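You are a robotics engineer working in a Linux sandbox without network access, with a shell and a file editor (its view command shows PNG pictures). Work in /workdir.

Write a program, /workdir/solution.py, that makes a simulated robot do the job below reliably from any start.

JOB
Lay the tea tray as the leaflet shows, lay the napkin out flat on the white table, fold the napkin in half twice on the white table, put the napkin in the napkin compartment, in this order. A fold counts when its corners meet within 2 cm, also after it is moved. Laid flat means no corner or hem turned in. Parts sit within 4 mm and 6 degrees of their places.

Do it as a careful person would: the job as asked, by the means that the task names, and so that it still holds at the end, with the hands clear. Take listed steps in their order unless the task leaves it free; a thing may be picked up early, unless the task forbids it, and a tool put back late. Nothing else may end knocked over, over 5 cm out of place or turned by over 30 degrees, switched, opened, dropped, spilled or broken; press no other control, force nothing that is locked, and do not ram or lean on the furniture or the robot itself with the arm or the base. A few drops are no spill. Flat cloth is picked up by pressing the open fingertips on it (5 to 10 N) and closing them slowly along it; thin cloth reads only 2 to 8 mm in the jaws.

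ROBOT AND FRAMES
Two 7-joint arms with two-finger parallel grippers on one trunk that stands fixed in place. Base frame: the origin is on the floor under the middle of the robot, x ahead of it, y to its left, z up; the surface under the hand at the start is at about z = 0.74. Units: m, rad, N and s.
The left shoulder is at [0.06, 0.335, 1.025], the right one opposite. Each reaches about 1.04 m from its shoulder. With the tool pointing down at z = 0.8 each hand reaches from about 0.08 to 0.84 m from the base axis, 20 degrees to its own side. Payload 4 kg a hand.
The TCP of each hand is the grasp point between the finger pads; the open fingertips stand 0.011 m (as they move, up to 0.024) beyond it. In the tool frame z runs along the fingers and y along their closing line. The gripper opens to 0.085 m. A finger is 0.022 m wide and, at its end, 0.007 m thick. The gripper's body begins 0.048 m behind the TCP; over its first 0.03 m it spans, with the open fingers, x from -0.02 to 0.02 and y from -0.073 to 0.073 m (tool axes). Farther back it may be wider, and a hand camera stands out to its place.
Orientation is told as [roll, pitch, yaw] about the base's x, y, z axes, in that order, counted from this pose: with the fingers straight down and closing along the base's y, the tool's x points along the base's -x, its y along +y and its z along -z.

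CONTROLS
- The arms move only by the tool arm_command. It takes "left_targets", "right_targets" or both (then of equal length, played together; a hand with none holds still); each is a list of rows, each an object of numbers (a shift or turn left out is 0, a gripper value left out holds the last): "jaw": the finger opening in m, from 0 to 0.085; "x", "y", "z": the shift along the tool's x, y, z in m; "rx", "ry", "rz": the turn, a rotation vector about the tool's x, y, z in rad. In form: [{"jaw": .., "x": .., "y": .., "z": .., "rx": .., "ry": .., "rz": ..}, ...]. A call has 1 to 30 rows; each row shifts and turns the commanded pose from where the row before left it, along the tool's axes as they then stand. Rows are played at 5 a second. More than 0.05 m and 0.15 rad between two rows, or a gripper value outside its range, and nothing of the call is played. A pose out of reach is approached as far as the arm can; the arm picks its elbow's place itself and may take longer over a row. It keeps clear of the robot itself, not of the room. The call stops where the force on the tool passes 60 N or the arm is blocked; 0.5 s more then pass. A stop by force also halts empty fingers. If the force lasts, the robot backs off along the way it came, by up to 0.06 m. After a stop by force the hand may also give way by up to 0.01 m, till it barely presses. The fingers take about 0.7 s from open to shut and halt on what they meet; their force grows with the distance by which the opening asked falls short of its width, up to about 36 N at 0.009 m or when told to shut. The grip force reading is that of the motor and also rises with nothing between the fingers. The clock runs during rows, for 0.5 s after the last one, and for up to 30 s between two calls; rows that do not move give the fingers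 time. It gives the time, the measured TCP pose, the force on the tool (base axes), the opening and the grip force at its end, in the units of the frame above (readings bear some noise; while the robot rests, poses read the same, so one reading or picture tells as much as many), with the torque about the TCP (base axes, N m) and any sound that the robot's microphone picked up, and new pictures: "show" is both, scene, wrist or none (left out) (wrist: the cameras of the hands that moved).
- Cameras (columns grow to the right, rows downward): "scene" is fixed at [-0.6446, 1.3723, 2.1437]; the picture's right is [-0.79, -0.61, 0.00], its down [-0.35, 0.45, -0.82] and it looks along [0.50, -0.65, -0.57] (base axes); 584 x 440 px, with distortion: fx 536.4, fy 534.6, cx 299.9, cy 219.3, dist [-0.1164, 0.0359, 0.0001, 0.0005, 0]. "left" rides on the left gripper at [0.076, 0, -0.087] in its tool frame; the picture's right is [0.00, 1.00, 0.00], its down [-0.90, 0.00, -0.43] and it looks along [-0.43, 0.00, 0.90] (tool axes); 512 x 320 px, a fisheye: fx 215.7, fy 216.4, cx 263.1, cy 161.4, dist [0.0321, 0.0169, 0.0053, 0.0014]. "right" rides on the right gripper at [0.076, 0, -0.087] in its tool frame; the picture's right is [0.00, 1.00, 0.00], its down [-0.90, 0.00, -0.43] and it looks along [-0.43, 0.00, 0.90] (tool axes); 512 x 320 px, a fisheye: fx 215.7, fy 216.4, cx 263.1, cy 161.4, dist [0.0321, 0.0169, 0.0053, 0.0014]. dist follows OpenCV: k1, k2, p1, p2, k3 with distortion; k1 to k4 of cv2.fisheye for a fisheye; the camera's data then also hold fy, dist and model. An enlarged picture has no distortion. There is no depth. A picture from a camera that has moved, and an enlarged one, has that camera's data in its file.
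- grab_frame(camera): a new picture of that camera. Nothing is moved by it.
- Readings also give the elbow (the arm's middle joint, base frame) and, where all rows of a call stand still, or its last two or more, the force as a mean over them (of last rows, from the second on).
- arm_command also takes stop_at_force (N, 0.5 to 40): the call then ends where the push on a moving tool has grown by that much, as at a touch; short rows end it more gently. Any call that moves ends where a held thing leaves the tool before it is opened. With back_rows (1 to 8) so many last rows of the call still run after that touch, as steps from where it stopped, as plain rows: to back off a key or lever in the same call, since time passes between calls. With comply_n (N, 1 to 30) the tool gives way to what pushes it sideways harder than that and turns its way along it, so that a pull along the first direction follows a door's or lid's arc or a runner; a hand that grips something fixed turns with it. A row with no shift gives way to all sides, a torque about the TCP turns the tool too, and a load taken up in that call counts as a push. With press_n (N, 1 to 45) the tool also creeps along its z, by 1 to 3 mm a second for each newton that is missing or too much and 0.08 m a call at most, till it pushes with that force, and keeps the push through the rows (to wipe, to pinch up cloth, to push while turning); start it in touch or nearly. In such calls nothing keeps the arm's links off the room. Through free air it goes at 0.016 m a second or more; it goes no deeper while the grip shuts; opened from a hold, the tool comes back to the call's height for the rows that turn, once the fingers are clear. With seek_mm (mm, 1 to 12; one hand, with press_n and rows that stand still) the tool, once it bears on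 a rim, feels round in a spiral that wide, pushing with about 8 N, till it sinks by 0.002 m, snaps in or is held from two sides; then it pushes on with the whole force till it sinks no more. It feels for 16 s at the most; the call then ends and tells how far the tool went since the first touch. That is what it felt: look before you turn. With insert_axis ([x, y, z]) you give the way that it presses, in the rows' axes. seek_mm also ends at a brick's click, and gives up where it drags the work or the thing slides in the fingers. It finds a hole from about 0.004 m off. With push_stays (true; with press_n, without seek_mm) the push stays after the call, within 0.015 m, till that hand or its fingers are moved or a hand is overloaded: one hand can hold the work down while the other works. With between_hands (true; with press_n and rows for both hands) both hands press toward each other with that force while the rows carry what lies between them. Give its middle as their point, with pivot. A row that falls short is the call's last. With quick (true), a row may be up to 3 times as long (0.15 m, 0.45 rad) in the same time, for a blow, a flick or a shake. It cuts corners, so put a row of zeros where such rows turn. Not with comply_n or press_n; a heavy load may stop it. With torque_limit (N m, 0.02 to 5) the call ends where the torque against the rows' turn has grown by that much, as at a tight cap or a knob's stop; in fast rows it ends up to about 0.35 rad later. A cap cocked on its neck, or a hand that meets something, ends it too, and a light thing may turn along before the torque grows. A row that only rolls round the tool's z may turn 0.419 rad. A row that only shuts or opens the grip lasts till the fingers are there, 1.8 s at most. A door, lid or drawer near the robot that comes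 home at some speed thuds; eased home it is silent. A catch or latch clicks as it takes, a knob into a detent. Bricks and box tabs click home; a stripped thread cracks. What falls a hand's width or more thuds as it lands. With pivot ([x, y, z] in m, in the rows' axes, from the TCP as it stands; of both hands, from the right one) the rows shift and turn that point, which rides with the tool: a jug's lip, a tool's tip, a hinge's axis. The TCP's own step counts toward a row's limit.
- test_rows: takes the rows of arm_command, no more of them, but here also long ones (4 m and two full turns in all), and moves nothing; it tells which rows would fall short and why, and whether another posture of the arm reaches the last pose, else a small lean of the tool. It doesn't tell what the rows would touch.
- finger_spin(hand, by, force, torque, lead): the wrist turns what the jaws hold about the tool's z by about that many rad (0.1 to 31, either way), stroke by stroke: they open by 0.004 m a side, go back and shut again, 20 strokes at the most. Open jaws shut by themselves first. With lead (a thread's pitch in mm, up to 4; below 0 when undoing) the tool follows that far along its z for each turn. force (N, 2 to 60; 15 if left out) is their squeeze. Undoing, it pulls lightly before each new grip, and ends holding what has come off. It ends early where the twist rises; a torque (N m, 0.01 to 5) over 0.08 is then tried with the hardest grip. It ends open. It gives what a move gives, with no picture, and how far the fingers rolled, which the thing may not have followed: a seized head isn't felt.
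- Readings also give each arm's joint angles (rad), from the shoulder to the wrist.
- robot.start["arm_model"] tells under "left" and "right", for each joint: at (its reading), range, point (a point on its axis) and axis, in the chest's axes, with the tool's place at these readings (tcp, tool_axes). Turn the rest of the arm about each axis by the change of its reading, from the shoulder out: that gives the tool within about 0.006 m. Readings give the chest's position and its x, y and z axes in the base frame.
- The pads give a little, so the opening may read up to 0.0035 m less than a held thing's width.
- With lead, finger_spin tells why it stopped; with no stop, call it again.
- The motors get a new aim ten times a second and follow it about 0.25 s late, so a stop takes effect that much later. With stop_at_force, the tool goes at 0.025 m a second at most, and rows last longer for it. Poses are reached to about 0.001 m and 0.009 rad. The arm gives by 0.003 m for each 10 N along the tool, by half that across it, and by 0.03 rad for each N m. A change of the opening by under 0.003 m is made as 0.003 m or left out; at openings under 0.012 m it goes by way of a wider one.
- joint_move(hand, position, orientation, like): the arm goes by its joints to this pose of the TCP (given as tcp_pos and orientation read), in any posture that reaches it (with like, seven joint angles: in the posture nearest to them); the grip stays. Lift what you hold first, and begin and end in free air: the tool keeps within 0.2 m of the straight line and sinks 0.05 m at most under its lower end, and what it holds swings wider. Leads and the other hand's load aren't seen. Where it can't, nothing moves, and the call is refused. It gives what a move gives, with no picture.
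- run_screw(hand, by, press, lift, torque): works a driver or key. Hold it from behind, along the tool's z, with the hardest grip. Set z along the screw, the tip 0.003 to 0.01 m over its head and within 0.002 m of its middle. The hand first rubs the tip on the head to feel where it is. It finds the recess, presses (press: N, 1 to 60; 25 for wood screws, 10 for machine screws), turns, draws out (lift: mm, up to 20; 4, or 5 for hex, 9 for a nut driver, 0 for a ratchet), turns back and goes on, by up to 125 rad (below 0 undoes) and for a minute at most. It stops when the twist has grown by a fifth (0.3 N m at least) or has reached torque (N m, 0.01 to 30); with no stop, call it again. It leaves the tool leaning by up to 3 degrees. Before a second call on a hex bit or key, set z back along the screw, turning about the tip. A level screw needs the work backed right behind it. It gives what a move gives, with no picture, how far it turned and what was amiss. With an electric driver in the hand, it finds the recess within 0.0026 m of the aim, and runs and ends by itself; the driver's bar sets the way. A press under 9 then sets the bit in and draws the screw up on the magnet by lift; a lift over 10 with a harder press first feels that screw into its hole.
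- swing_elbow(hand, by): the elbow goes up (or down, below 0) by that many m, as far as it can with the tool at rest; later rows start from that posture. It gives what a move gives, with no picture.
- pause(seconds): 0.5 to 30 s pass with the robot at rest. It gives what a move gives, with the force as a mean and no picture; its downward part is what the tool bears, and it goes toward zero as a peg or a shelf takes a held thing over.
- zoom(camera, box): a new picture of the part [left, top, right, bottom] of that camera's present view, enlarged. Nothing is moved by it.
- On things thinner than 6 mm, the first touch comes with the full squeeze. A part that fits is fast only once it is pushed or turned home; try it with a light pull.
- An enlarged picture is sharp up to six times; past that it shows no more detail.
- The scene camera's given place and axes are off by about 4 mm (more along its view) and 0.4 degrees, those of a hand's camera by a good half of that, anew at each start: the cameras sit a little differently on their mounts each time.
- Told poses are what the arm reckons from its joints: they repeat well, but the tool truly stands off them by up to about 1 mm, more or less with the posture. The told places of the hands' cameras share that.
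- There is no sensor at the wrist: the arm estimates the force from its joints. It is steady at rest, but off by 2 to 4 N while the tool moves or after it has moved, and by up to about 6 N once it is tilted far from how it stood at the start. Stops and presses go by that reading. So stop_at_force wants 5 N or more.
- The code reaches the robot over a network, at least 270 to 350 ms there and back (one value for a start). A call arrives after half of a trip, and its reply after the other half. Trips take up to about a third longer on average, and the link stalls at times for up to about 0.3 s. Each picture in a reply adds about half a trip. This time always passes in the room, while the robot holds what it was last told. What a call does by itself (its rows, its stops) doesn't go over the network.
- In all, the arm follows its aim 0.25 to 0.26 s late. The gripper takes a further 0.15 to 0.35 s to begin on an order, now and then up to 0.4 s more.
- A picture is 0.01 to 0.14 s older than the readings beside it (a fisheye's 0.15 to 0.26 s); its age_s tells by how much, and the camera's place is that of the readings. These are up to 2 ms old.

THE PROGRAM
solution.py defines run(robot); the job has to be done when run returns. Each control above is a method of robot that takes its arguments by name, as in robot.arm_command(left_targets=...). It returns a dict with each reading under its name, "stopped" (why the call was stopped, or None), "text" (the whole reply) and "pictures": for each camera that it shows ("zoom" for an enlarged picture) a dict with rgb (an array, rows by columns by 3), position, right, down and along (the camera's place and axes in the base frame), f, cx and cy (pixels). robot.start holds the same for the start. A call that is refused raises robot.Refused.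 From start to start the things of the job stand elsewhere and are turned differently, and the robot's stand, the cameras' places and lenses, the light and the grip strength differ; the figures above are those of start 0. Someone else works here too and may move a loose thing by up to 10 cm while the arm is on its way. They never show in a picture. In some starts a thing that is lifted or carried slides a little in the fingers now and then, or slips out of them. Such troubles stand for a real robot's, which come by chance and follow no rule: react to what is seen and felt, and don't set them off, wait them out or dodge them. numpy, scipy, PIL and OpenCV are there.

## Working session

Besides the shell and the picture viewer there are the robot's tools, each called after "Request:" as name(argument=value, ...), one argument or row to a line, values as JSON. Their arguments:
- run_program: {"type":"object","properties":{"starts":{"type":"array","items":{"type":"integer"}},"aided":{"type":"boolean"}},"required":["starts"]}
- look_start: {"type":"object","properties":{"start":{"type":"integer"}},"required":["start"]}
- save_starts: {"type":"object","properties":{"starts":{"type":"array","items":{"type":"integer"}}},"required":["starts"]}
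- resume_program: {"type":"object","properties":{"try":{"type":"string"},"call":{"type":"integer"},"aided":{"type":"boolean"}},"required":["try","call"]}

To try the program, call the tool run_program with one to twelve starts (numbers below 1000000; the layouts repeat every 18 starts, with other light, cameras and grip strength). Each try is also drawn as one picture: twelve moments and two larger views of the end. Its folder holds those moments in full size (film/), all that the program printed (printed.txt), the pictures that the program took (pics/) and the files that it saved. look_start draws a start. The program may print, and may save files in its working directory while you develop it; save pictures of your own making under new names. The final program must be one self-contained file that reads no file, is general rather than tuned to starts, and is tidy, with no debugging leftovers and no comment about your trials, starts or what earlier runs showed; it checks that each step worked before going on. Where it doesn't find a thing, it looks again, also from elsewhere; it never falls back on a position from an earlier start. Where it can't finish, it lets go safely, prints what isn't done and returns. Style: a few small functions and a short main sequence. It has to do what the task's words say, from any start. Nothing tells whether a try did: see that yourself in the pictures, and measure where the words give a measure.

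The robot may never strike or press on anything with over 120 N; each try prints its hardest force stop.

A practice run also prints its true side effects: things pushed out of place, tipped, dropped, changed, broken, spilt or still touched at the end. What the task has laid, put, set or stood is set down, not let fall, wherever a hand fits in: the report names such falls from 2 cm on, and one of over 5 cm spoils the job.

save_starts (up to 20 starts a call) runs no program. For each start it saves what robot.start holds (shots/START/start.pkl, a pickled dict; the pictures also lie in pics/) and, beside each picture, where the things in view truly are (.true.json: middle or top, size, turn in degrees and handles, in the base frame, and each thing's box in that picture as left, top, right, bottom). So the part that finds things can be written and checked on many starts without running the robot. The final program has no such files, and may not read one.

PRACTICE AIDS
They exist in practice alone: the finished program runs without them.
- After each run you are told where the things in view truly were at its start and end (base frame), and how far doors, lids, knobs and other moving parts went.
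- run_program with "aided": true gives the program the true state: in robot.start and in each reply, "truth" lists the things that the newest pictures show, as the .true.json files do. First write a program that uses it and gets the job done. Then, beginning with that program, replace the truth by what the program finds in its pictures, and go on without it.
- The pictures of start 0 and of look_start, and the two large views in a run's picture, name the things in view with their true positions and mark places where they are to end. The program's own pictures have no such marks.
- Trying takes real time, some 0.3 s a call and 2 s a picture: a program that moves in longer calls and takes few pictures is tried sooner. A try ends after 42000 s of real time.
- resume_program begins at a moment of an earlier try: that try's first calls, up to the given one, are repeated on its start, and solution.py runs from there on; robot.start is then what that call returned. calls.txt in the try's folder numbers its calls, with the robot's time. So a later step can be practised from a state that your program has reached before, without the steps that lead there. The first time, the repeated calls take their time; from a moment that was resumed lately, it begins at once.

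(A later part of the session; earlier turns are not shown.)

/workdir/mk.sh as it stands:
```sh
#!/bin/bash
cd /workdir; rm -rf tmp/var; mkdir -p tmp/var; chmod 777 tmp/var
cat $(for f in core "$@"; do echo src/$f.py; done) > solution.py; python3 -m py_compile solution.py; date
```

```bash
cd /workdir && cat src/tray.py && ./mk.sh cloth hooks m3 && timeout 500 python3 mock.py 0 1 2>&1 | tail -20; nproc; free -g
```

```text
# ---------------------------------------------------------------- seeing the tray and its parts

FLOOR_Z, RIM_Z = TABLE_Z + 0.006, TABLE_Z + 0.016
TRAY = np.array([0.335, 0.24])

# place: from the tray's middle, as the leaflet shows it; on: the part beneath; seat: how high the foot then stands over the tray's floor.
# grip: the width that is gripped, and the fingertips' height over the foot.
# rings: edges (height, radius, how far a spout stands out). bands: looks (colour, height, radii, weight).
Part = namedtuple("Part", "name radius height place on seat grip rings bands")
PARTS = [
    Part("coaster", 0.029, 0.016, (0.1036, -0.072), None, 0.0, (0.058, 0.003), [(0.015, 0.0288, 0)],
         [("wood", 0.016, 0.013, 0.027, 1), ("wood", 0.016, 0.032, 0.036, -1), ("red", 0.016, 0, 0.016, -4)]),
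    Part("teacup", 0.0275, 0.066, (0.1036, -0.072), "coaster", 0.009, (0.054, 0.036), [(0.0655, 0.0271, 0), (0.0655, 0.0246, 0)],
         [("green", 0.066, 0.0245, 0.0272, 1.2), ("green", 0.066, 0, 0.022, -2)]),
    Part("teacup cover", 0.028, 0.027, (0.1036, -0.072), "teacup", 0.068, (0.015, 0.017), [(0.009, 0.0279, 0), (0.0265, 0.0075, 0)],
         [("wood", 0.011, 0.016, 0.026, 0.5), ("wood", 0.011, 0.032, 0.036, -0.5), ("red", 0.027, 0, 0.006, 0.5), ("red", 0.011, 0.016, 0.026, -1)]),
    Part("sugar pot", 0.025, 0.042, (0.1036, 0.004), None, 0.0, (0.05, 0.014), [(0.0415, 0.0249, 0), (0.0415, 0.0223, 0)],
         [("blue", 0.042, 0.022, 0.025, 1.2), ("blue", 0.042, 0, 0.02, -2)]),
    Part("sugar pot lid", 0.025, 0.027, (0.1036, 0.004), "sugar pot", 0.035, (0.015, 0.017), [(0.009, 0.0248, 0), (0.0265, 0.0075, 0)],
         [("blue", 0.011, 0, 0.023, 1), ("blue", 0.011, 0.029, 0.033, -1)]),
    Part("creamer", 0.022, 0.052, (0.1036, 0.074), None, 0.0, (0.04, 0.01), [(0.052, 0.018, 0.0054), (0.052, 0.0163, 0.0054), (0.045, 0.0139, 0.001)],
         [("light", 0.052, 0.0145, 0.0175, 1.3), ("light", 0.04, 0, 0.01, -1.3), ("odd", 0.052, 0, 0.03, -3)]),
]

# Where a part stands: its middle, the height of its foot and the heading of its spout.
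Stand = namedtuple("Stand", "xy z spout", defaults=(TABLE_Z, 0.0))


def tints(plan):
    """How much each spot of a map looks like each of the parts' colours."""
    r, g, b = plan.colours().transpose(2, 0, 1)
    warm, reddish = b < 0.75 * r, g - b < 0.52 * (r - b)
    green, blue = g > 1.05 * np.maximum(r, b) + 0.01, b > 1.12 * r + 0.02
    return dict(wood=warm & ~reddish, red=warm & reddish, green=green, blue=blue & ~green,
                light=np.minimum(np.minimum(r, b), 1.15), odd=green | blue | (warm & ~reddish) | (g < 0.12))


def tray_shape(plan):
    return Shape(plan, tints(plan)["red"], "tea tray")


def spot_part(pic, part, centre, half, z):
    """Where near centre a picture looks most like a part whose foot is at z, and how much (1 at best)."""
    plans = {height: Plan(pic, centre, half + 0.036, z + height) for height in {band[1] for band in part.bands}}
    radii = 0.001 * np.hypot(*np.mgrid[-36:37, -36:37])
    likeness = 0
    for colour, height, inner, outer, weight in part.bands:
        band = (radii >= inner) & (radii <= outer)
        likeness = likeness + weight * cv2.filter2D(tints(plans[height])[colour].astype(np.float32), -1, band / band.sum())[36:-36, 36:-36]
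    best = np.unravel_index(np.argmax(likeness), likeness.shape)
    return float(likeness[best]), plans[height].xy[36:-36, 36:-36][best]


def fit_rings(pic, part, stand):
    """The stand near this one at which the part's edges show the most contrast."""
    image = cv2.GaussianBlur(pic["rgb"].astype(np.float32), (0, 0), 1.0)
    angles = np.arange(-np.pi, np.pi, np.pi / 90)

    def contrast(tries):
        total = 0
        for height, radius, spout in part.rings:
            sides = []
            for off in (-0.0006, 0.0006):
                reach = radius + spout * np.exp(-(angles / 0.335) ** 2) + off
                ring = tries[:, None, :2] + reach[:, None] * np.moveaxis(toward(angles + tries[:, 2:]), 0, -1)
                pixels = project(pic, np.dstack([ring, np.full(ring.shape[:2], stand.z + height)]))
                sides.append(cv2.remap(image, pixels.astype(np.float32), None, cv2.INTER_LINEAR))
            total = total + np.sqrt(norm(sides[0] - sides[1])).mean(1) * np.sqrt(radius)
        return total

    best = np.array([*stand.xy, stand.spout])
    spouted = any(ring[2] for ring in part.rings)
    for shift, turn in ((0.007, 0), (0.0007, np.pi), (0.001, 0.12), (0.0003, 0.03)):
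        shifts = np.linspace(-shift, shift, 21 if turn == 0 else 5)
        turns = np.linspace(-turn, turn, 91 if turn > 1 else 13) if spouted and turn else [0.0]
        tries = best + np.stack(np.meshgrid(shifts, shifts, turns), -1).reshape(-1, 3)
        best = tries[np.argmax(contrast(tries))]
    return Stand(best[:2], stand.z, best[2])


# ---------------------------------------------------------------- laying the tray

PITCHES, YAWS = np.radians(np.arange(-32, 33, 4)), np.radians(np.arange(-400, 41, 10))
SPOUT = np.pi / 2             # the heading of the creamer's spout on the tray, as the leaflet shows it


def grip_on(part, stand, yaw, pitch):
    width, height = part.grip
    return fingertips_on(stand.xy, stand.z + height, yaw, pitch, width)._replace(jaw=width + 0.016)


def gripper_balls(pose):
    """Balls (x, y, z, radius) that stand for the whole hand with its fingers."""
    half, tip = pose.jaw / 2, TIPS - 1.5 * pose.jaw ** 2
    finger = np.array([[x, half + 0.004, tip - 0.004, 0.005] for x in (-0.007, 0.007)] + [[x, half + 0.006, tip - 0.02, 0.007] for x in (-0.006, 0.006)]
                      + [[0, half + 0.012, tip - 0.04, 0.015], [0, half / 2 + 0.032, -0.05, 0.022]])
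    balls = np.vstack([finger, finger * [1, -1, 1, 1], HAND_BALLS[4:]])
    return np.c_[pose.p + balls[:, :3] @ axes(pose).T, balls[:, 3]]


def clearance(balls, blocks):
    """The least gap between balls and blocks (x, y, half length, half width, rounding, top)."""
    aside = norm(np.maximum(abs(balls[:, None, :2] - blocks[:, :2]) - blocks[:, 2:4], 0)) - blocks[:, 4]
    above = balls[:, None, 2] - blocks[:, 5]
    return (np.where(above > 0, np.hypot(np.maximum(aside, 0), above), aside) - balls[:, 3:]).min()


class Tray:
    """Finds the tray and lays it with the right hand."""

    def __init__(self, rig):
        self.rig, self.stands, self.laid = rig, {}, []
        corners = rig.calibrate("right", at(self.search(), RIM_Z), 0.22, tray_shape)
        self.xy, self.yaw = corners.mean(0), heading(corners[1] + corners[2] - corners[0] - corners[3])

    def look(self, xy, height, half, over=None):
        self.rig.go("right", viewpoint("right", xy if over is None else over, height, -np.pi if half > 0.2 else None))
        return self.rig.look("right", at(xy, RIM_Z), half)

    def search(self):
        for xy in np.array([[0.52, -0.16], [0.55, 0.05], [0.5, -0.3]]):
            try:
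                shape = tray_shape(Plan(self.look(xy, 0.46, 0.33), xy, 0.33, RIM_Z))
                if abs(shape.area / TRAY.prod() - 1) < 0.2:
                    return shape.centre
            except Setback as setback:
                print("Looking for the tray:", setback)
        raise Setback("the tea tray was not found")

    def measure(self):
        """Look whether the tray has been shifted."""
        pic = self.look(self.xy, 0.45, 0.26, self.xy + [0.04, -0.02])
        far, near = tray_shape(Plan(pic, self.xy, 0.29, RIM_Z)).middle_line(X)
        if norm((far + near) / 2 - self.xy) > 0.005:
            self.xy, self.yaw = (far + near) / 2, heading(far - near)
        return pic

    def level_at(self, xy):
        return FLOOR_Z if all(abs(xy - self.xy) < TRAY / 2) else TABLE_Z

    def survey(self, wanted):
        """Find the parts that are still to be laid, from more and more places till the wanted one is seen."""
        found = {part.name: (0.6, None) for part in PARTS if part.name not in self.laid}
        for count, offset in enumerate([None, (0.06, -0.24), (0.2, -0.25), (-0.08, -0.28), (0.0, 0.2)]):
            centre = self.xy + (offset or 0)
            pic = self.look(centre, 0.46, 0.33) if offset else self.measure()
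            for part in PARTS:
                if part.name in found:
                    found[part.name] = max(found[part.name], spot_part(pic, part, centre, 0.29, TABLE_Z), key=lambda f: f[0])
            if offset and min(score for score, _ in found.values()) > 0.7:
                break
        self.stands.update({name: Stand(xy, self.level_at(xy)) for name, (_, xy) in found.items() if xy is not None})
        if found[wanted.name][1] is None:
            raise Setback(f"the {wanted.name} was not found")

    def recognise(self, pic, part, stand):
        score, xy = spot_part(pic, part, stand.xy, 0.03, stand.z)
        if score < 0.55:
            raise Setback(f"the {part.name} is not where it was")
        return fit_rings(pic, part, stand._replace(xy=xy))

    def locate(self, part):
        """Measure a part from right above it."""
        stand = self.stands[part.name]
        over = np.maximum(stand.xy, self.xy + [-1, -0.38])
        self.stands[part.name] = self.recognise(self.look(stand.xy, 0.29, 0.08, over), part, stand)
        return self.stands[part.name]

    def goal(self, part):
        c, s = toward(self.yaw)
        xy = self.xy + np.array([[c, -s], [s, c]]) @ part.place
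        return Stand((xy + self.stands[part.on].xy) / 2 if part.on else xy, FLOOR_Z + part.seat, self.yaw + SPOUT)

    def blocks(self, moving):
        """What is in the way of a part: the other parts, the tray's rims, and the wall at the table's end."""
        others = [(*self.stands[p.name].xy, 0, 0, p.radius, self.stands[p.name].z + p.height) for p in PARTS if p is not moving and p.name in self.stands]
        rims = [(*(self.xy + x * X), 0, TRAY[1] / 2, 0.004, RIM_Z + 0.002) for x in (-0.1635, 0.043, 0.1635)]
        rims += [(*(self.xy + y * Y), TRAY[0] / 2, 0, 0.004, RIM_Z + 0.002) for y in (-0.116, 0.116)]
        return np.array(others + rims + [(*(self.xy - 0.99 * Y), 1, 0, 0.5, 3)])

    def choose_grip(self, part, stand, goal):
        """The poses in which to take a part and to set it down: clear of all else, and as upright as reach allows.
        Behind the tray the leaflet may stand close to a part's left."""
        blocks, spouted = self.blocks(part), part.rings[0][2] > 0
        turn = wrap(goal.spout - stand.spout) if spouted else 0.0

        def cost(where, yaw, pitch):
            pose = grip_on(part, where, yaw, pitch)
            if abs(yaw - mid_yaw("right", pose)) > 2.7 or not NEAR < norm(arm_span("right", pose)) < REACH - 0.003:
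                return np.inf
            on_spout = spouted and abs(np.sin(yaw - where.spout)) > 0.7
            balls = gripper_balls(pose)
            leaflet = np.array([[*(where.xy + [0.2, 0.25]), 0.2, 0.2, 0, TABLE_Z + 0.12]])
            by_leaflet = all(where.xy - self.xy > [0.17, -0.3]) * max(0, 0.012 - clearance(balls, leaflet))
            return 2 * on_spout + 100 * max(0, 0.012 - clearance(balls, blocks)) + 10 * by_leaflet + abs(pitch) / 2

        takes = np.array([[cost(stand, yaw, pitch) for yaw in YAWS] for pitch in PITCHES])
        puts = np.array([[cost(goal, yaw + turn, pitch) for yaw in YAWS] for pitch in PITCHES])
        apart = YAWS - YAWS[:, None]
        total = takes[:, :, None] + puts[:, None] + 0.03 * abs(apart + turn) + np.where(spouted & (abs(wrap(apart)) > 0.01), np.inf, 0)
        if not np.isfinite(total.min()):
            raise Setback(f"the {part.name} is out of reach")
        k, i, j = np.unravel_index(np.argmin(total), total.shape)
        return grip_on(part, stand, YAWS[i], PITCHES[k]), grip_on(part, goal, YAWS[j] + turn, PITCHES[k])

    def route(self, part, stand, goal, take, put):
        """Poses that carry a part low over the table and round the tall things, and turn it over the empty compartment."""
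        pitch = take.tilt @ toward(take.yaw)
        lane = at((self.xy[0] - 0.02, goal.xy[1]), put.yaw)
        knots = [at(stand.xy, take.yaw), at(np.minimum(stand.xy, [self.xy[0] + 0.12, 1]), take.yaw), at(lane, take.yaw), lane, at(goal.xy, put.yaw)]
        if norm(goal.xy - stand.xy) < 0.02 and abs(put.yaw - take.yaw) < 0.5:
            knots = [knots[0], knots[-1]]
        stops = np.vstack([np.linspace(a, b, 2 + int(norm((b - a) / [0.022, 0.022, 0.14])))[1:] for a, b in zip(knots[:1] + knots, knots)])
        blocks, feet = self.blocks(part), []
        for *xy, yaw in stops:
            ring = np.array([[*(xy + part.radius * toward(a)), TABLE_Z, 0] for a in np.arange(12) * np.pi / 6])
            balls = np.vstack([ring, gripper_balls(grip_on(part, Stand(xy), yaw, pitch)._replace(jaw=part.grip[0]))])
            feet.append(next((up for up in np.arange(0.028, 0.15, 0.004) if clearance(balls + [0, 0, up, 0], blocks) > 0.008), 0.15))
        feet[-1] = max(feet[-1], goal.z - TABLE_Z + 0.016)
        steps = np.arange(len(feet))
        feet = np.max(feet - 0.025 * np.maximum(abs(steps - steps[:, None]) - 1, 0), axis=1)
        return [grip_on(part, Stand(stop[:2], TABLE_Z + up), stop[2], pitch)._replace(jaw=None) for stop, up in zip(stops, feet)]

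    def holds(self, part):
        return abs(self.rig.width("right") - part.grip[0] + 0.001) < 0.006

    def take(self, part, stand, grip):
        rig = self.rig
        hover = raised(grip, part.height - part.grip[1] + 0.02)._replace(jaw=2 * part.radius + 0.016)
        rig.go("right", raised(hover, max(0, TABLE_Z + 0.15 - hover.p[2])), hover)
        if norm(self.recognise(rig.look("right", at(stand.xy, stand.z + part.height), 0.05), part, stand).xy - stand.xy) > 0.007:
            raise Setback(f"the {part.name} has been moved")
        if rig.attempt({"right": [grip]}, step=0.01, stop_at_force=12):
            raise Setback(f"the fingers met something on the way to the {part.name}")
        rig.play({"right": [{"jaw": part.grip[0] + 0.004}, {"jaw": 0.0}, {"jaw": 0.0}]})
        if not self.holds(part):
            raise Setback(f"the {part.name} is not in the fingers")

    def set_down(self, part, grip):
        """Lower a part till it bears on something, and let it go."""
        rig = self.rig
        rig.go("right", raised(grip, 0.014)._replace(jaw=None), step=0.02)
        rig.attempt({"right": [raised(grip, -0.008)._replace(jaw=None)]}, step=0.0015, stop_at_force=6)
        self.withdraw(grip.jaw)

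    def withdraw(self, jaw):
        rig = self.rig
        rig.play({"right": [{"jaw": jaw}, {"jaw": jaw}]})
        rig.attempt({"right": [raised(rig.pose("right"), max(0.05, TABLE_Z + 0.16 - rig.pose("right").p[2]))]})

    def bring(self, part, stand, goal):
        take, put = self.choose_grip(part, stand, goal)
        route = self.route(part, stand, goal, take, put)
        carrying = False
        try:
            self.take(part, stand, take)
            carrying = True
            self.rig.go("right", *route, step=0.025)
            self.set_down(part, put)
        except Setback:
            if carrying and self.holds(part):
                self.rig.attempt({"right": [raised(self.rig.pose("right"), 0.05), raised(take, 0.12)._replace(jaw=None)]})
                self.set_down(part, take)
            else:
                self.withdraw(take.jaw)
            raise
        self.stands[part.name] = goal

    def misplaced(self, part, leeway):
        stand, goal = self.locate(part), self.goal(part)
        askew = abs(wrap(stand.spout - goal.spout)) if part.rings[0][2] else 0.0
        return max(norm(stand.xy - goal.xy) / 0.004, askew / np.radians(6)) > leeway

    def lay(self, part):
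        """Bring a part to its place, and again till it is seen to sit there."""
        lost, brought = True, 0
        for _ in range(9):
            try:
                if lost:
                    self.survey(part)
                if not self.misplaced(part, 0.4 + 0.1 * brought):
                    self.laid.append(part.name)
                    return
                self.bring(part, self.stands[part.name], self.goal(part))
                lost, brought = False, brought + 1
            except Setback as setback:
                print(f"Laying the {part.name}:", setback)
                lost = True
        raise Setback(f"the {part.name} could not be laid")
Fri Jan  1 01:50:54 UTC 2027
VIEW 49 area 0.13 sides [99, 99, 99, 99] misfit [1, 0] (('open 0.23', [[0.606, 0.104, 0.741], [0.562, 0.174, 0.755], [0.485, 0.065, 0.741], [0.655, 0.054, 0.754]]), 0.799)
DO untangle real 7
VIEW 50 area 0.13 sides [99, 99, 99, 99] misfit [1, 0] (('open 0.23', [[0.606, 0.104, 0.741], [0.562, 0.174, 0.755], [0.485, 0.065, 0.741], [0.655, 0.054, 0.754]]), 0.799)
  pinched t 637.6 real 7 | l jaw 3.0 p [0.607, 0.186, 0.793] yaw 178 tilt 0 F [0, 0, 0]
  laid t 647.4 real 7 | l jaw 3.0 p [0.525, 0.4, 0.776] yaw 270 tilt 0 F [0, 0, 0]
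VIEW 51 area 0.13 sides [99, 99, 99, 99] misfit [1, 0] (('open 0.23', [[0.606, 0.104, 0.741], [0.562, 0.174, 0.755], [0.485, 0.065, 0.741], [0.655, 0.054, 0.754]]), 0.799)
VIEW 52 area 0.13 sides [99, 99, 99, 99] misfit [1, 0] (('open 0.23', [[0.606, 0.104, 0.741], [0.562, 0.174, 0.755], [0.485, 0.065, 0.741], [0.655, 0.054, 0.754]]), 0.799)
  pinched t 660.5 real 7 | r jaw 3.0 p [0.524, 0.097, 0.793] yaw -92 tilt 0 F [0, 0, 0]
  stretch to 0.325 got 0.325
  laid t 667.6 real 7 | l jaw 3.0 p [0.455, 0.345, 0.776] yaw 270 tilt 0 F [0, 0, 0] | r jaw 3.0 p [0.455, 0.02, 0.776] yaw -90 tilt 0 F [0, 0, 0]
VIEW 53 area 0.13 sides [99, 99, 99, 99] misfit [1, 0] (('open 0.23', [[0.606, 0.104, 0.741], [0.562, 0.174, 0.755], [0.485, 0.065, 0.741], [0.655, 0.054, 0.754]]), 0.799)
  pinched t 680.3 real 8 | l jaw 3.0 p [0.585, 0.157, 0.793] yaw 178 tilt 0 F [0, 0, 0]
VIEW 54 area 0.13 sides [99, 99, 99, 99] misfit [1, 0] (('open 0.23', [[0.606, 0.104, 0.741], [0.562, 0.174, 0.755], [0.485, 0.065, 0.741], [0.655, 0.054, 0.754]]), 0.799)
  pinched t 692.9 real 8 | l jaw 3.0 p [0.563, 0.157, 0.793] yaw 178 tilt 0 F [0, 0, 0]
VIEW 55 area 0.13 sides [99, 99, 99, 99] misfit [1, 0] (('open 0.23', [[0.606, 0.104, 0.741], [0.562, 0.174, 0.755], [0.485, 0.065, 0.741], [0.655, 0.054, 0.754]]), 0.799)
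  pinched t 705.3 real 8 | l jaw 3.0 p [0.547, 0.157, 0.793] yaw 178 tilt 0 F [0, 0, 0]
PRINT Spreading the napkin: the left hand could not take a corner
SETBACK the napkin would not lie flat
end t 714.0 real 8 | l jaw 85.0 p [0.42, 0.58, 1.0] yaw 180 tilt 0 F [0, 0, 0] | r jaw 40.0 p [0.455, 0.02, 0.876] yaw -90 tilt 0 F [0, 0, 0]

2
               total        used        free      shared  buff/cache   available
Mem:               3           0           3           0           0           3
Swap:              0           0           0
```

Request:
run_program(
  starts=[0,1,2,3,4,5,6,7],
  aided=true,
)

```text
start 0: the program ran to its end; ended at 430 s after 128 calls; force stops 0; side effects: none; picture: runs/039_start0/film.png
truly, at the start (base frame, m): coaster middle [0.31, -0.322, 0.748], turned 69.0 degrees; teacup middle [0.455, -0.35, 0.773], turned 64.0 degrees; teacup cover middle [0.455, -0.486, 0.753], turned 114.0 degrees; sugar pot middle [0.655, -0.3, 0.761], turned -74.0 degrees; sugar pot lid middle [0.302, -0.48, 0.753], turned 175.0 degrees; creamer middle [0.635, -0.384, 0.766], turned 82.0 degrees; napkin middle [0.447, 0.116, 0.761], its own corners [[0.492, 0.134, 0.741], [0.442, 0.212, 0.745], [0.367, 0.141, 0.741], [0.504, 0.073, 0.741]], 21% lying open; white table top [0.595, 0.07, 0.74], turned 90.0 degrees; napkin compartment top [0.395, -0.13, 0.746], turned -90.0 degrees; leaflet middle [0.773, 0.061, 0.873], turned -95.0 degrees; tea tray middle [0.455, -0.13, 0.749], turned -90.0 degrees
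truly, at the end (base frame, m): coaster middle [0.31, -0.322, 0.748], turned 69.0 degrees; teacup middle [0.455, -0.35, 0.773], turned 64.0 degrees; teacup cover middle [0.455, -0.486, 0.753], turned 114.0 degrees; sugar pot middle [0.655, -0.3, 0.761], turned -74.0 degrees; sugar pot lid middle [0.302, -0.48, 0.753], turned 175.0 degrees; creamer middle [0.635, -0.384, 0.766], turned 82.0 degrees; napkin middle [0.486, 0.169, 0.754], its own corners [[0.44, 0.164, 0.747], [0.439, 0.201, 0.766], [0.452, 0.181, 0.744], [0.519, 0.184, 0.74]], 24% lying open; white table top [0.595, 0.07, 0.74], turned 90.0 degrees; napkin compartment top [0.395, -0.13, 0.746], turned -90.0 degrees; tea tray middle [0.455, -0.13, 0.749], turned -90.0 degrees; leaflet middle [0.773, 0.061, 0.873], turned -95.0 degrees

start 1: the program ran to its end; ended at 397 s after 131 calls; force stops 0; side effects: none; picture: runs/039_start1/film.png
truly, at the start (base frame, m): coaster middle [0.567, -0.6, 0.748], turned -93.0 degrees; teacup middle [0.568, -0.435, 0.773], turned -3.0 degrees; teacup cover middle [0.773, -0.371, 0.753], turned 66.0 degrees; sugar pot middle [0.772, -0.468, 0.761], turned 69.0 degrees; sugar pot lid middle [0.459, -0.358, 0.753], turned 23.0 degrees; creamer middle [0.488, -0.433, 0.766], turned -80.0 degrees; napkin middle [0.568, 0.082, 0.759], its own corners [[0.606, 0.104, 0.741], [0.562, 0.174, 0.755], [0.485, 0.065, 0.741], [0.655, 0.054, 0.754]], 23% lying open; white table top [0.745, 0.02, 0.74], turned 90.0 degrees; napkin compartment top [0.545, -0.18, 0.746], turned -90.0 degrees; tea tray middle [0.605, -0.18, 0.749], turned -90.0 degrees
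truly, at the end (base frame, m): coaster middle [0.567, -0.6, 0.748], turned -93.0 degrees; teacup middle [0.568, -0.435, 0.773], turned -3.0 degrees; teacup cover middle [0.773, -0.371, 0.753], turned 66.0 degrees; sugar pot middle [0.772, -0.468, 0.761], turned 69.0 degrees; sugar pot lid middle [0.459, -0.358, 0.753], turned 23.0 degrees; creamer middle [0.488, -0.433, 0.766], turned -80.0 degrees; napkin middle [0.548, -0.164, 0.75], its own corners [[0.497, -0.084, 0.747], [0.492, -0.092, 0.748], [0.474, -0.106, 0.747], [0.483, -0.102, 0.747]], 28% lying open; white table top [0.745, 0.02, 0.74], turned 90.0 degrees; napkin compartment top [0.545, -0.18, 0.746], turned -90.0 degrees; tea tray middle [0.605, -0.18, 0.749], turned -90.0 degrees

start 2: the program ran to its end; ended at 510 s after 153 calls; force stops 0; side effects: none; picture: runs/039_start2/film.png
truly, at the start (base frame, m): coaster middle [0.547, -0.357, 0.748], turned -9.0 degrees; teacup middle [0.65, -0.443, 0.773], turned 155.0 degrees; teacup cover middle [0.483, -0.519, 0.753], turned 31.0 degrees; sugar pot middle [0.875, -0.331, 0.761], turned -6.0 degrees; sugar pot lid middle [0.605, -0.556, 0.753], turned -175.0 degrees; creamer middle [0.759, -0.413, 0.766], turned -24.0 degrees; napkin middle [0.585, 0.082, 0.758], its own corners [[0.624, 0.098, 0.741], [0.577, 0.166, 0.744], [0.513, 0.071, 0.763], [0.655, 0.009, 0.741]], 23% lying open; white table top [0.695, 0.02, 0.74], turned 90.0 degrees; napkin compartment top [0.495, -0.18, 0.746], turned -90.0 degrees; tea tray middle [0.555, -0.18, 0.749], turned -90.0 degrees; leaflet middle [0.891, -0.06, 0.873], turned -80.0 degrees
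truly, at the end (base frame, m): coaster middle [0.547, -0.357, 0.748], turned -9.0 degrees; teacup middle [0.65, -0.443, 0.773], turned 155.0 degrees; teacup cover middle [0.483, -0.519, 0.753], turned 31.0 degrees; sugar pot middle [0.875, -0.331, 0.761], turned -6.0 degrees; sugar pot lid middle [0.605, -0.556, 0.753], turned -175.0 degrees; creamer middle [0.759, -0.413, 0.766], turned -24.0 degrees; napkin middle [0.496, -0.166, 0.752], its own corners [[0.418, -0.094, 0.747], [0.455, -0.119, 0.755], [0.465, -0.097, 0.764], [0.433, -0.088, 0.753]], 27% lying open; white table top [0.695, 0.02, 0.74], turned 90.0 degrees; napkin compartment top [0.495, -0.18, 0.746], turned -90.0 degrees; tea tray middle [0.555, -0.18, 0.749], turned -90.0 degrees

start 3: the program ran to its end; ended at 322 s after 101 calls; force stops 0; side effects: none; picture: runs/039_start3/film.png
truly, at the start (base frame, m): coaster middle [0.467, -0.528, 0.748], turned -74.0 degrees; teacup middle [0.689, -0.342, 0.773], turned -92.0 degrees; teacup cover middle [0.527, -0.423, 0.753], turned 123.0 degrees; sugar pot middle [0.817, -0.382, 0.761], turned -69.0 degrees; sugar pot lid middle [0.581, -0.314, 0.753], turned 122.0 degrees; creamer middle [0.686, -0.474, 0.766], turned -137.0 degrees; napkin middle [0.533, 0.193, 0.757], its own corners [[0.596, 0.203, 0.741], [0.561, 0.266, 0.755], [0.448, 0.284, 0.744], [0.58, 0.165, 0.741]], 22% lying open; white table top [0.745, 0.07, 0.74], turned 90.0 degrees; napkin compartment top [0.545, -0.13, 0.746], turned -90.0 degrees; tea tray middle [0.605, -0.13, 0.749], turned -90.0 degrees
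truly, at the end (base frame, m): coaster middle [0.467, -0.528, 0.748], turned -74.0 degrees; teacup middle [0.689, -0.342, 0.773], turned -92.0 degrees; teacup cover middle [0.527, -0.423, 0.753], turned 123.0 degrees; sugar pot middle [0.817, -0.382, 0.761], turned -69.0 degrees; sugar pot lid middle [0.581, -0.314, 0.753], turned 122.0 degrees; creamer middle [0.686, -0.474, 0.766], turned -137.0 degrees; napkin middle [0.547, -0.13, 0.751], its own corners [[0.467, -0.052, 0.748], [0.493, -0.068, 0.754], [0.486, -0.083, 0.75], [0.505, -0.051, 0.747]], 28% lying open; white table top [0.745, 0.07, 0.74], turned 90.0 degrees; napkin compartment top [0.545, -0.13, 0.746], turned -90.0 degrees; tea tray middle [0.605, -0.13, 0.749], turned -90.0 degrees; leaflet middle [0.894, -0.096, 0.873], turned -88.0 degrees

start 4: the program ran to its end; ended at 652 s after 223 calls; force stops 0; side effects: none; picture: runs/039_start4/film.png
truly, at the start (base frame, m): coaster middle [0.405, -0.452, 0.748], turned 19.0 degrees; teacup middle [0.485, -0.381, 0.773], turned 88.0 degrees; teacup cover middle [0.544, -0.584, 0.753], turned -167.0 degrees; sugar pot middle [0.667, -0.355, 0.761], turned -56.0 degrees; sugar pot lid middle [0.629, -0.443, 0.753], turned 61.0 degrees; creamer middle [0.726, -0.475, 0.766], turned 172.0 degrees; napkin middle [0.47, 0.114, 0.755], its own corners [[0.527, 0.142, 0.741], [0.562, 0.179, 0.754], [0.421, 0.19, 0.741], [0.51, 0.068, 0.741]], 24% lying open; white table top [0.695, 0.02, 0.74], turned 90.0 degrees; napkin compartment top [0.495, -0.18, 0.746], turned -90.0 degrees; tea tray middle [0.555, -0.18, 0.749], turned -90.0 degrees
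truly, at the end (base frame, m): coaster middle [0.405, -0.452, 0.748], turned 19.0 degrees; teacup middle [0.485, -0.381, 0.773], turned 88.0 degrees; teacup cover middle [0.544, -0.584, 0.753], turned -167.0 degrees; sugar pot middle [0.667, -0.355, 0.761], turned -56.0 degrees; sugar pot lid middle [0.629, -0.443, 0.753], turned 61.0 degrees; creamer middle [0.726, -0.475, 0.766], turned 172.0 degrees; napkin middle [0.569, 0.11, 0.745], its own corners [[0.448, -0.023, 0.741], [0.481, 0.193, 0.744], [0.651, 0.245, 0.741], [0.643, 0.004, 0.748]], 76% lying open; white table top [0.695, 0.02, 0.74], turned 90.0 degrees; napkin compartment top [0.495, -0.18, 0.746], turned -90.0 degrees; tea tray middle [0.555, -0.18, 0.749], turned -90.0 degrees; leaflet middle [0.882, -0.079, 0.873], turned -98.0 degrees

start 5: the program ran to its end; ended at 417 s after 125 calls; force stops 0; side effects: tt napkin is still touched; picture: runs/039_start5/film.png
truly, at the start (base frame, m): coaster middle [0.348, -0.352, 0.748], turned 33.0 degrees; teacup middle [0.452, -0.306, 0.773], turned 22.0 degrees; teacup cover middle [0.317, -0.481, 0.753], turned -88.0 degrees; sugar pot middle [0.549, -0.309, 0.761], turned -9.0 degrees; sugar pot lid middle [0.614, -0.463, 0.753], turned 15.0 degrees; creamer middle [0.389, -0.471, 0.766], turned -130.0 degrees; napkin middle [0.411, 0.18, 0.762], its own corners [[0.465, 0.207, 0.741], [0.393, 0.261, 0.753], [0.35, 0.23, 0.741], [0.454, 0.182, 0.77]], 19% lying open; white table top [0.595, 0.07, 0.74], turned 90.0 degrees; napkin compartment top [0.395, -0.13, 0.746], turned -90.0 degrees; tea tray middle [0.455, -0.13, 0.749], turned -90.0 degrees; leaflet middle [0.791, -0.005, 0.873], turned -81.0 degrees
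truly, at the end (base frame, m): coaster middle [0.348, -0.352, 0.748], turned 33.0 degrees; teacup middle [0.452, -0.306, 0.773], turned 22.0 degrees; teacup cover middle [0.317, -0.481, 0.753], turned -88.0 degrees; sugar pot middle [0.549, -0.309, 0.761], turned -9.0 degrees; sugar pot lid middle [0.614, -0.463, 0.753], turned 15.0 degrees; creamer middle [0.389, -0.471, 0.766], turned -130.0 degrees; napkin middle [0.487, 0.232, 0.789], its own corners [[0.425, 0.18, 0.741], [0.425, 0.183, 0.742], [0.441, 0.284, 0.744], [0.439, 0.273, 0.741]], 19% lying open; white table top [0.595, 0.07, 0.74], turned 90.0 degrees; napkin compartment top [0.395, -0.13, 0.746], turned -90.0 degrees; leaflet middle [0.791, -0.005, 0.873], turned -81.0 degrees; tea tray middle [0.455, -0.13, 0.749], turned -90.0 degrees

start 6: the program ran to its end; ended at 570 s after 174 calls; force stops 0; side effects: none; picture: runs/039_start6/film.png
truly, at the start (base frame, m): coaster middle [0.442, -0.368, 0.748], turned 110.0 degrees; teacup middle [0.564, -0.359, 0.773], turned 159.0 degrees; teacup cover middle [0.468, -0.464, 0.753], turned 102.0 degrees; sugar pot middle [0.672, -0.334, 0.761], turned 48.0 degrees; sugar pot lid middle [0.71, -0.468, 0.753], turned -171.0 degrees; creamer middle [0.552, -0.527, 0.766], turned 165.0 degrees; napkin middle [0.6, 0.237, 0.759], its own corners [[0.65, 0.242, 0.741], [0.605, 0.327, 0.741], [0.568, 0.289, 0.764], [0.624, 0.123, 0.742]], 20% lying open; white table top [0.695, 0.07, 0.74], turned 90.0 degrees; napkin compartment top [0.495, -0.13, 0.746], turned -90.0 degrees; tea tray middle [0.555, -0.13, 0.749], turned -90.0 degrees; leaflet middle [0.862, -0.029, 0.873], turned -94.0 degrees
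truly, at the end (base frame, m): coaster middle [0.442, -0.368, 0.748], turned 110.0 degrees; teacup middle [0.564, -0.359, 0.773], turned 159.0 degrees; teacup cover middle [0.468, -0.464, 0.753], turned 102.0 degrees; sugar pot middle [0.672, -0.334, 0.761], turned 48.0 degrees; sugar pot lid middle [0.71, -0.468, 0.753], turned -171.0 degrees; creamer middle [0.552, -0.527, 0.766], turned 165.0 degrees; napkin middle [0.539, 0.175, 0.743], its own corners [[0.409, 0.317, 0.741], [0.412, 0.052, 0.745], [0.651, 0.026, 0.742], [0.675, 0.293, 0.752]], 89% lying open; white table top [0.695, 0.07, 0.74], turned 90.0 degrees; napkin compartment top [0.495, -0.13, 0.746], turned -90.0 degrees; leaflet middle [0.862, -0.029, 0.873], turned -94.0 degrees; tea tray middle [0.555, -0.13, 0.749], turned -90.0 degrees

start 7: the program ran to its end; ended at 497 s after 150 calls; force stops 0; side effects: none; picture: runs/039_start7/film.png
truly, at the start (base frame, m): coaster middle [0.618, -0.35, 0.748], turned -149.0 degrees; teacup middle [0.797, -0.225, 0.773], turned -95.0 degrees; teacup cover middle [0.496, -0.379, 0.753], turned 51.0 degrees; sugar pot middle [0.604, -0.241, 0.761], turned 2.0 degrees; sugar pot lid middle [0.63, -0.475, 0.753], turned 136.0 degrees; creamer middle [0.423, -0.244, 0.766], turned 80.0 degrees; napkin middle [0.423, 0.24, 0.76], its own corners [[0.477, 0.258, 0.741], [0.423, 0.329, 0.744], [0.374, 0.301, 0.741], [0.437, 0.124, 0.778]], 24% lying open; white table top [0.645, 0.12, 0.74], turned 90.0 degrees; napkin compartment top [0.445, -0.08, 0.746], turned -90.0 degrees; tea tray middle [0.505, -0.08, 0.749], turned -90.0 degrees; leaflet middle [0.862, 0.088, 0.873], turned -90.0 degrees
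truly, at the end (base frame, m): coaster middle [0.618, -0.35, 0.748], turned -149.0 degrees; teacup middle [0.797, -0.225, 0.773], turned -95.0 degrees; teacup cover middle [0.496, -0.379, 0.753], turned 51.0 degrees; sugar pot middle [0.604, -0.241, 0.761], turned 2.0 degrees; sugar pot lid middle [0.63, -0.475, 0.753], turned 136.0 degrees; creamer middle [0.423, -0.244, 0.766], turned 80.0 degrees; napkin middle [0.547, 0.227, 0.742], its own corners [[0.414, 0.089, 0.741], [0.679, 0.098, 0.741], [0.675, 0.365, 0.742], [0.451, 0.327, 0.741]], 95% lying open; white table top [0.645, 0.12, 0.74], turned 90.0 degrees; napkin compartment top [0.445, -0.08, 0.746], turned -90.0 degrees; tea tray middle [0.505, -0.08, 0.749], turned -90.0 degrees; leaflet middle [0.862, 0.088, 0.873], turned -90.0 degrees
```

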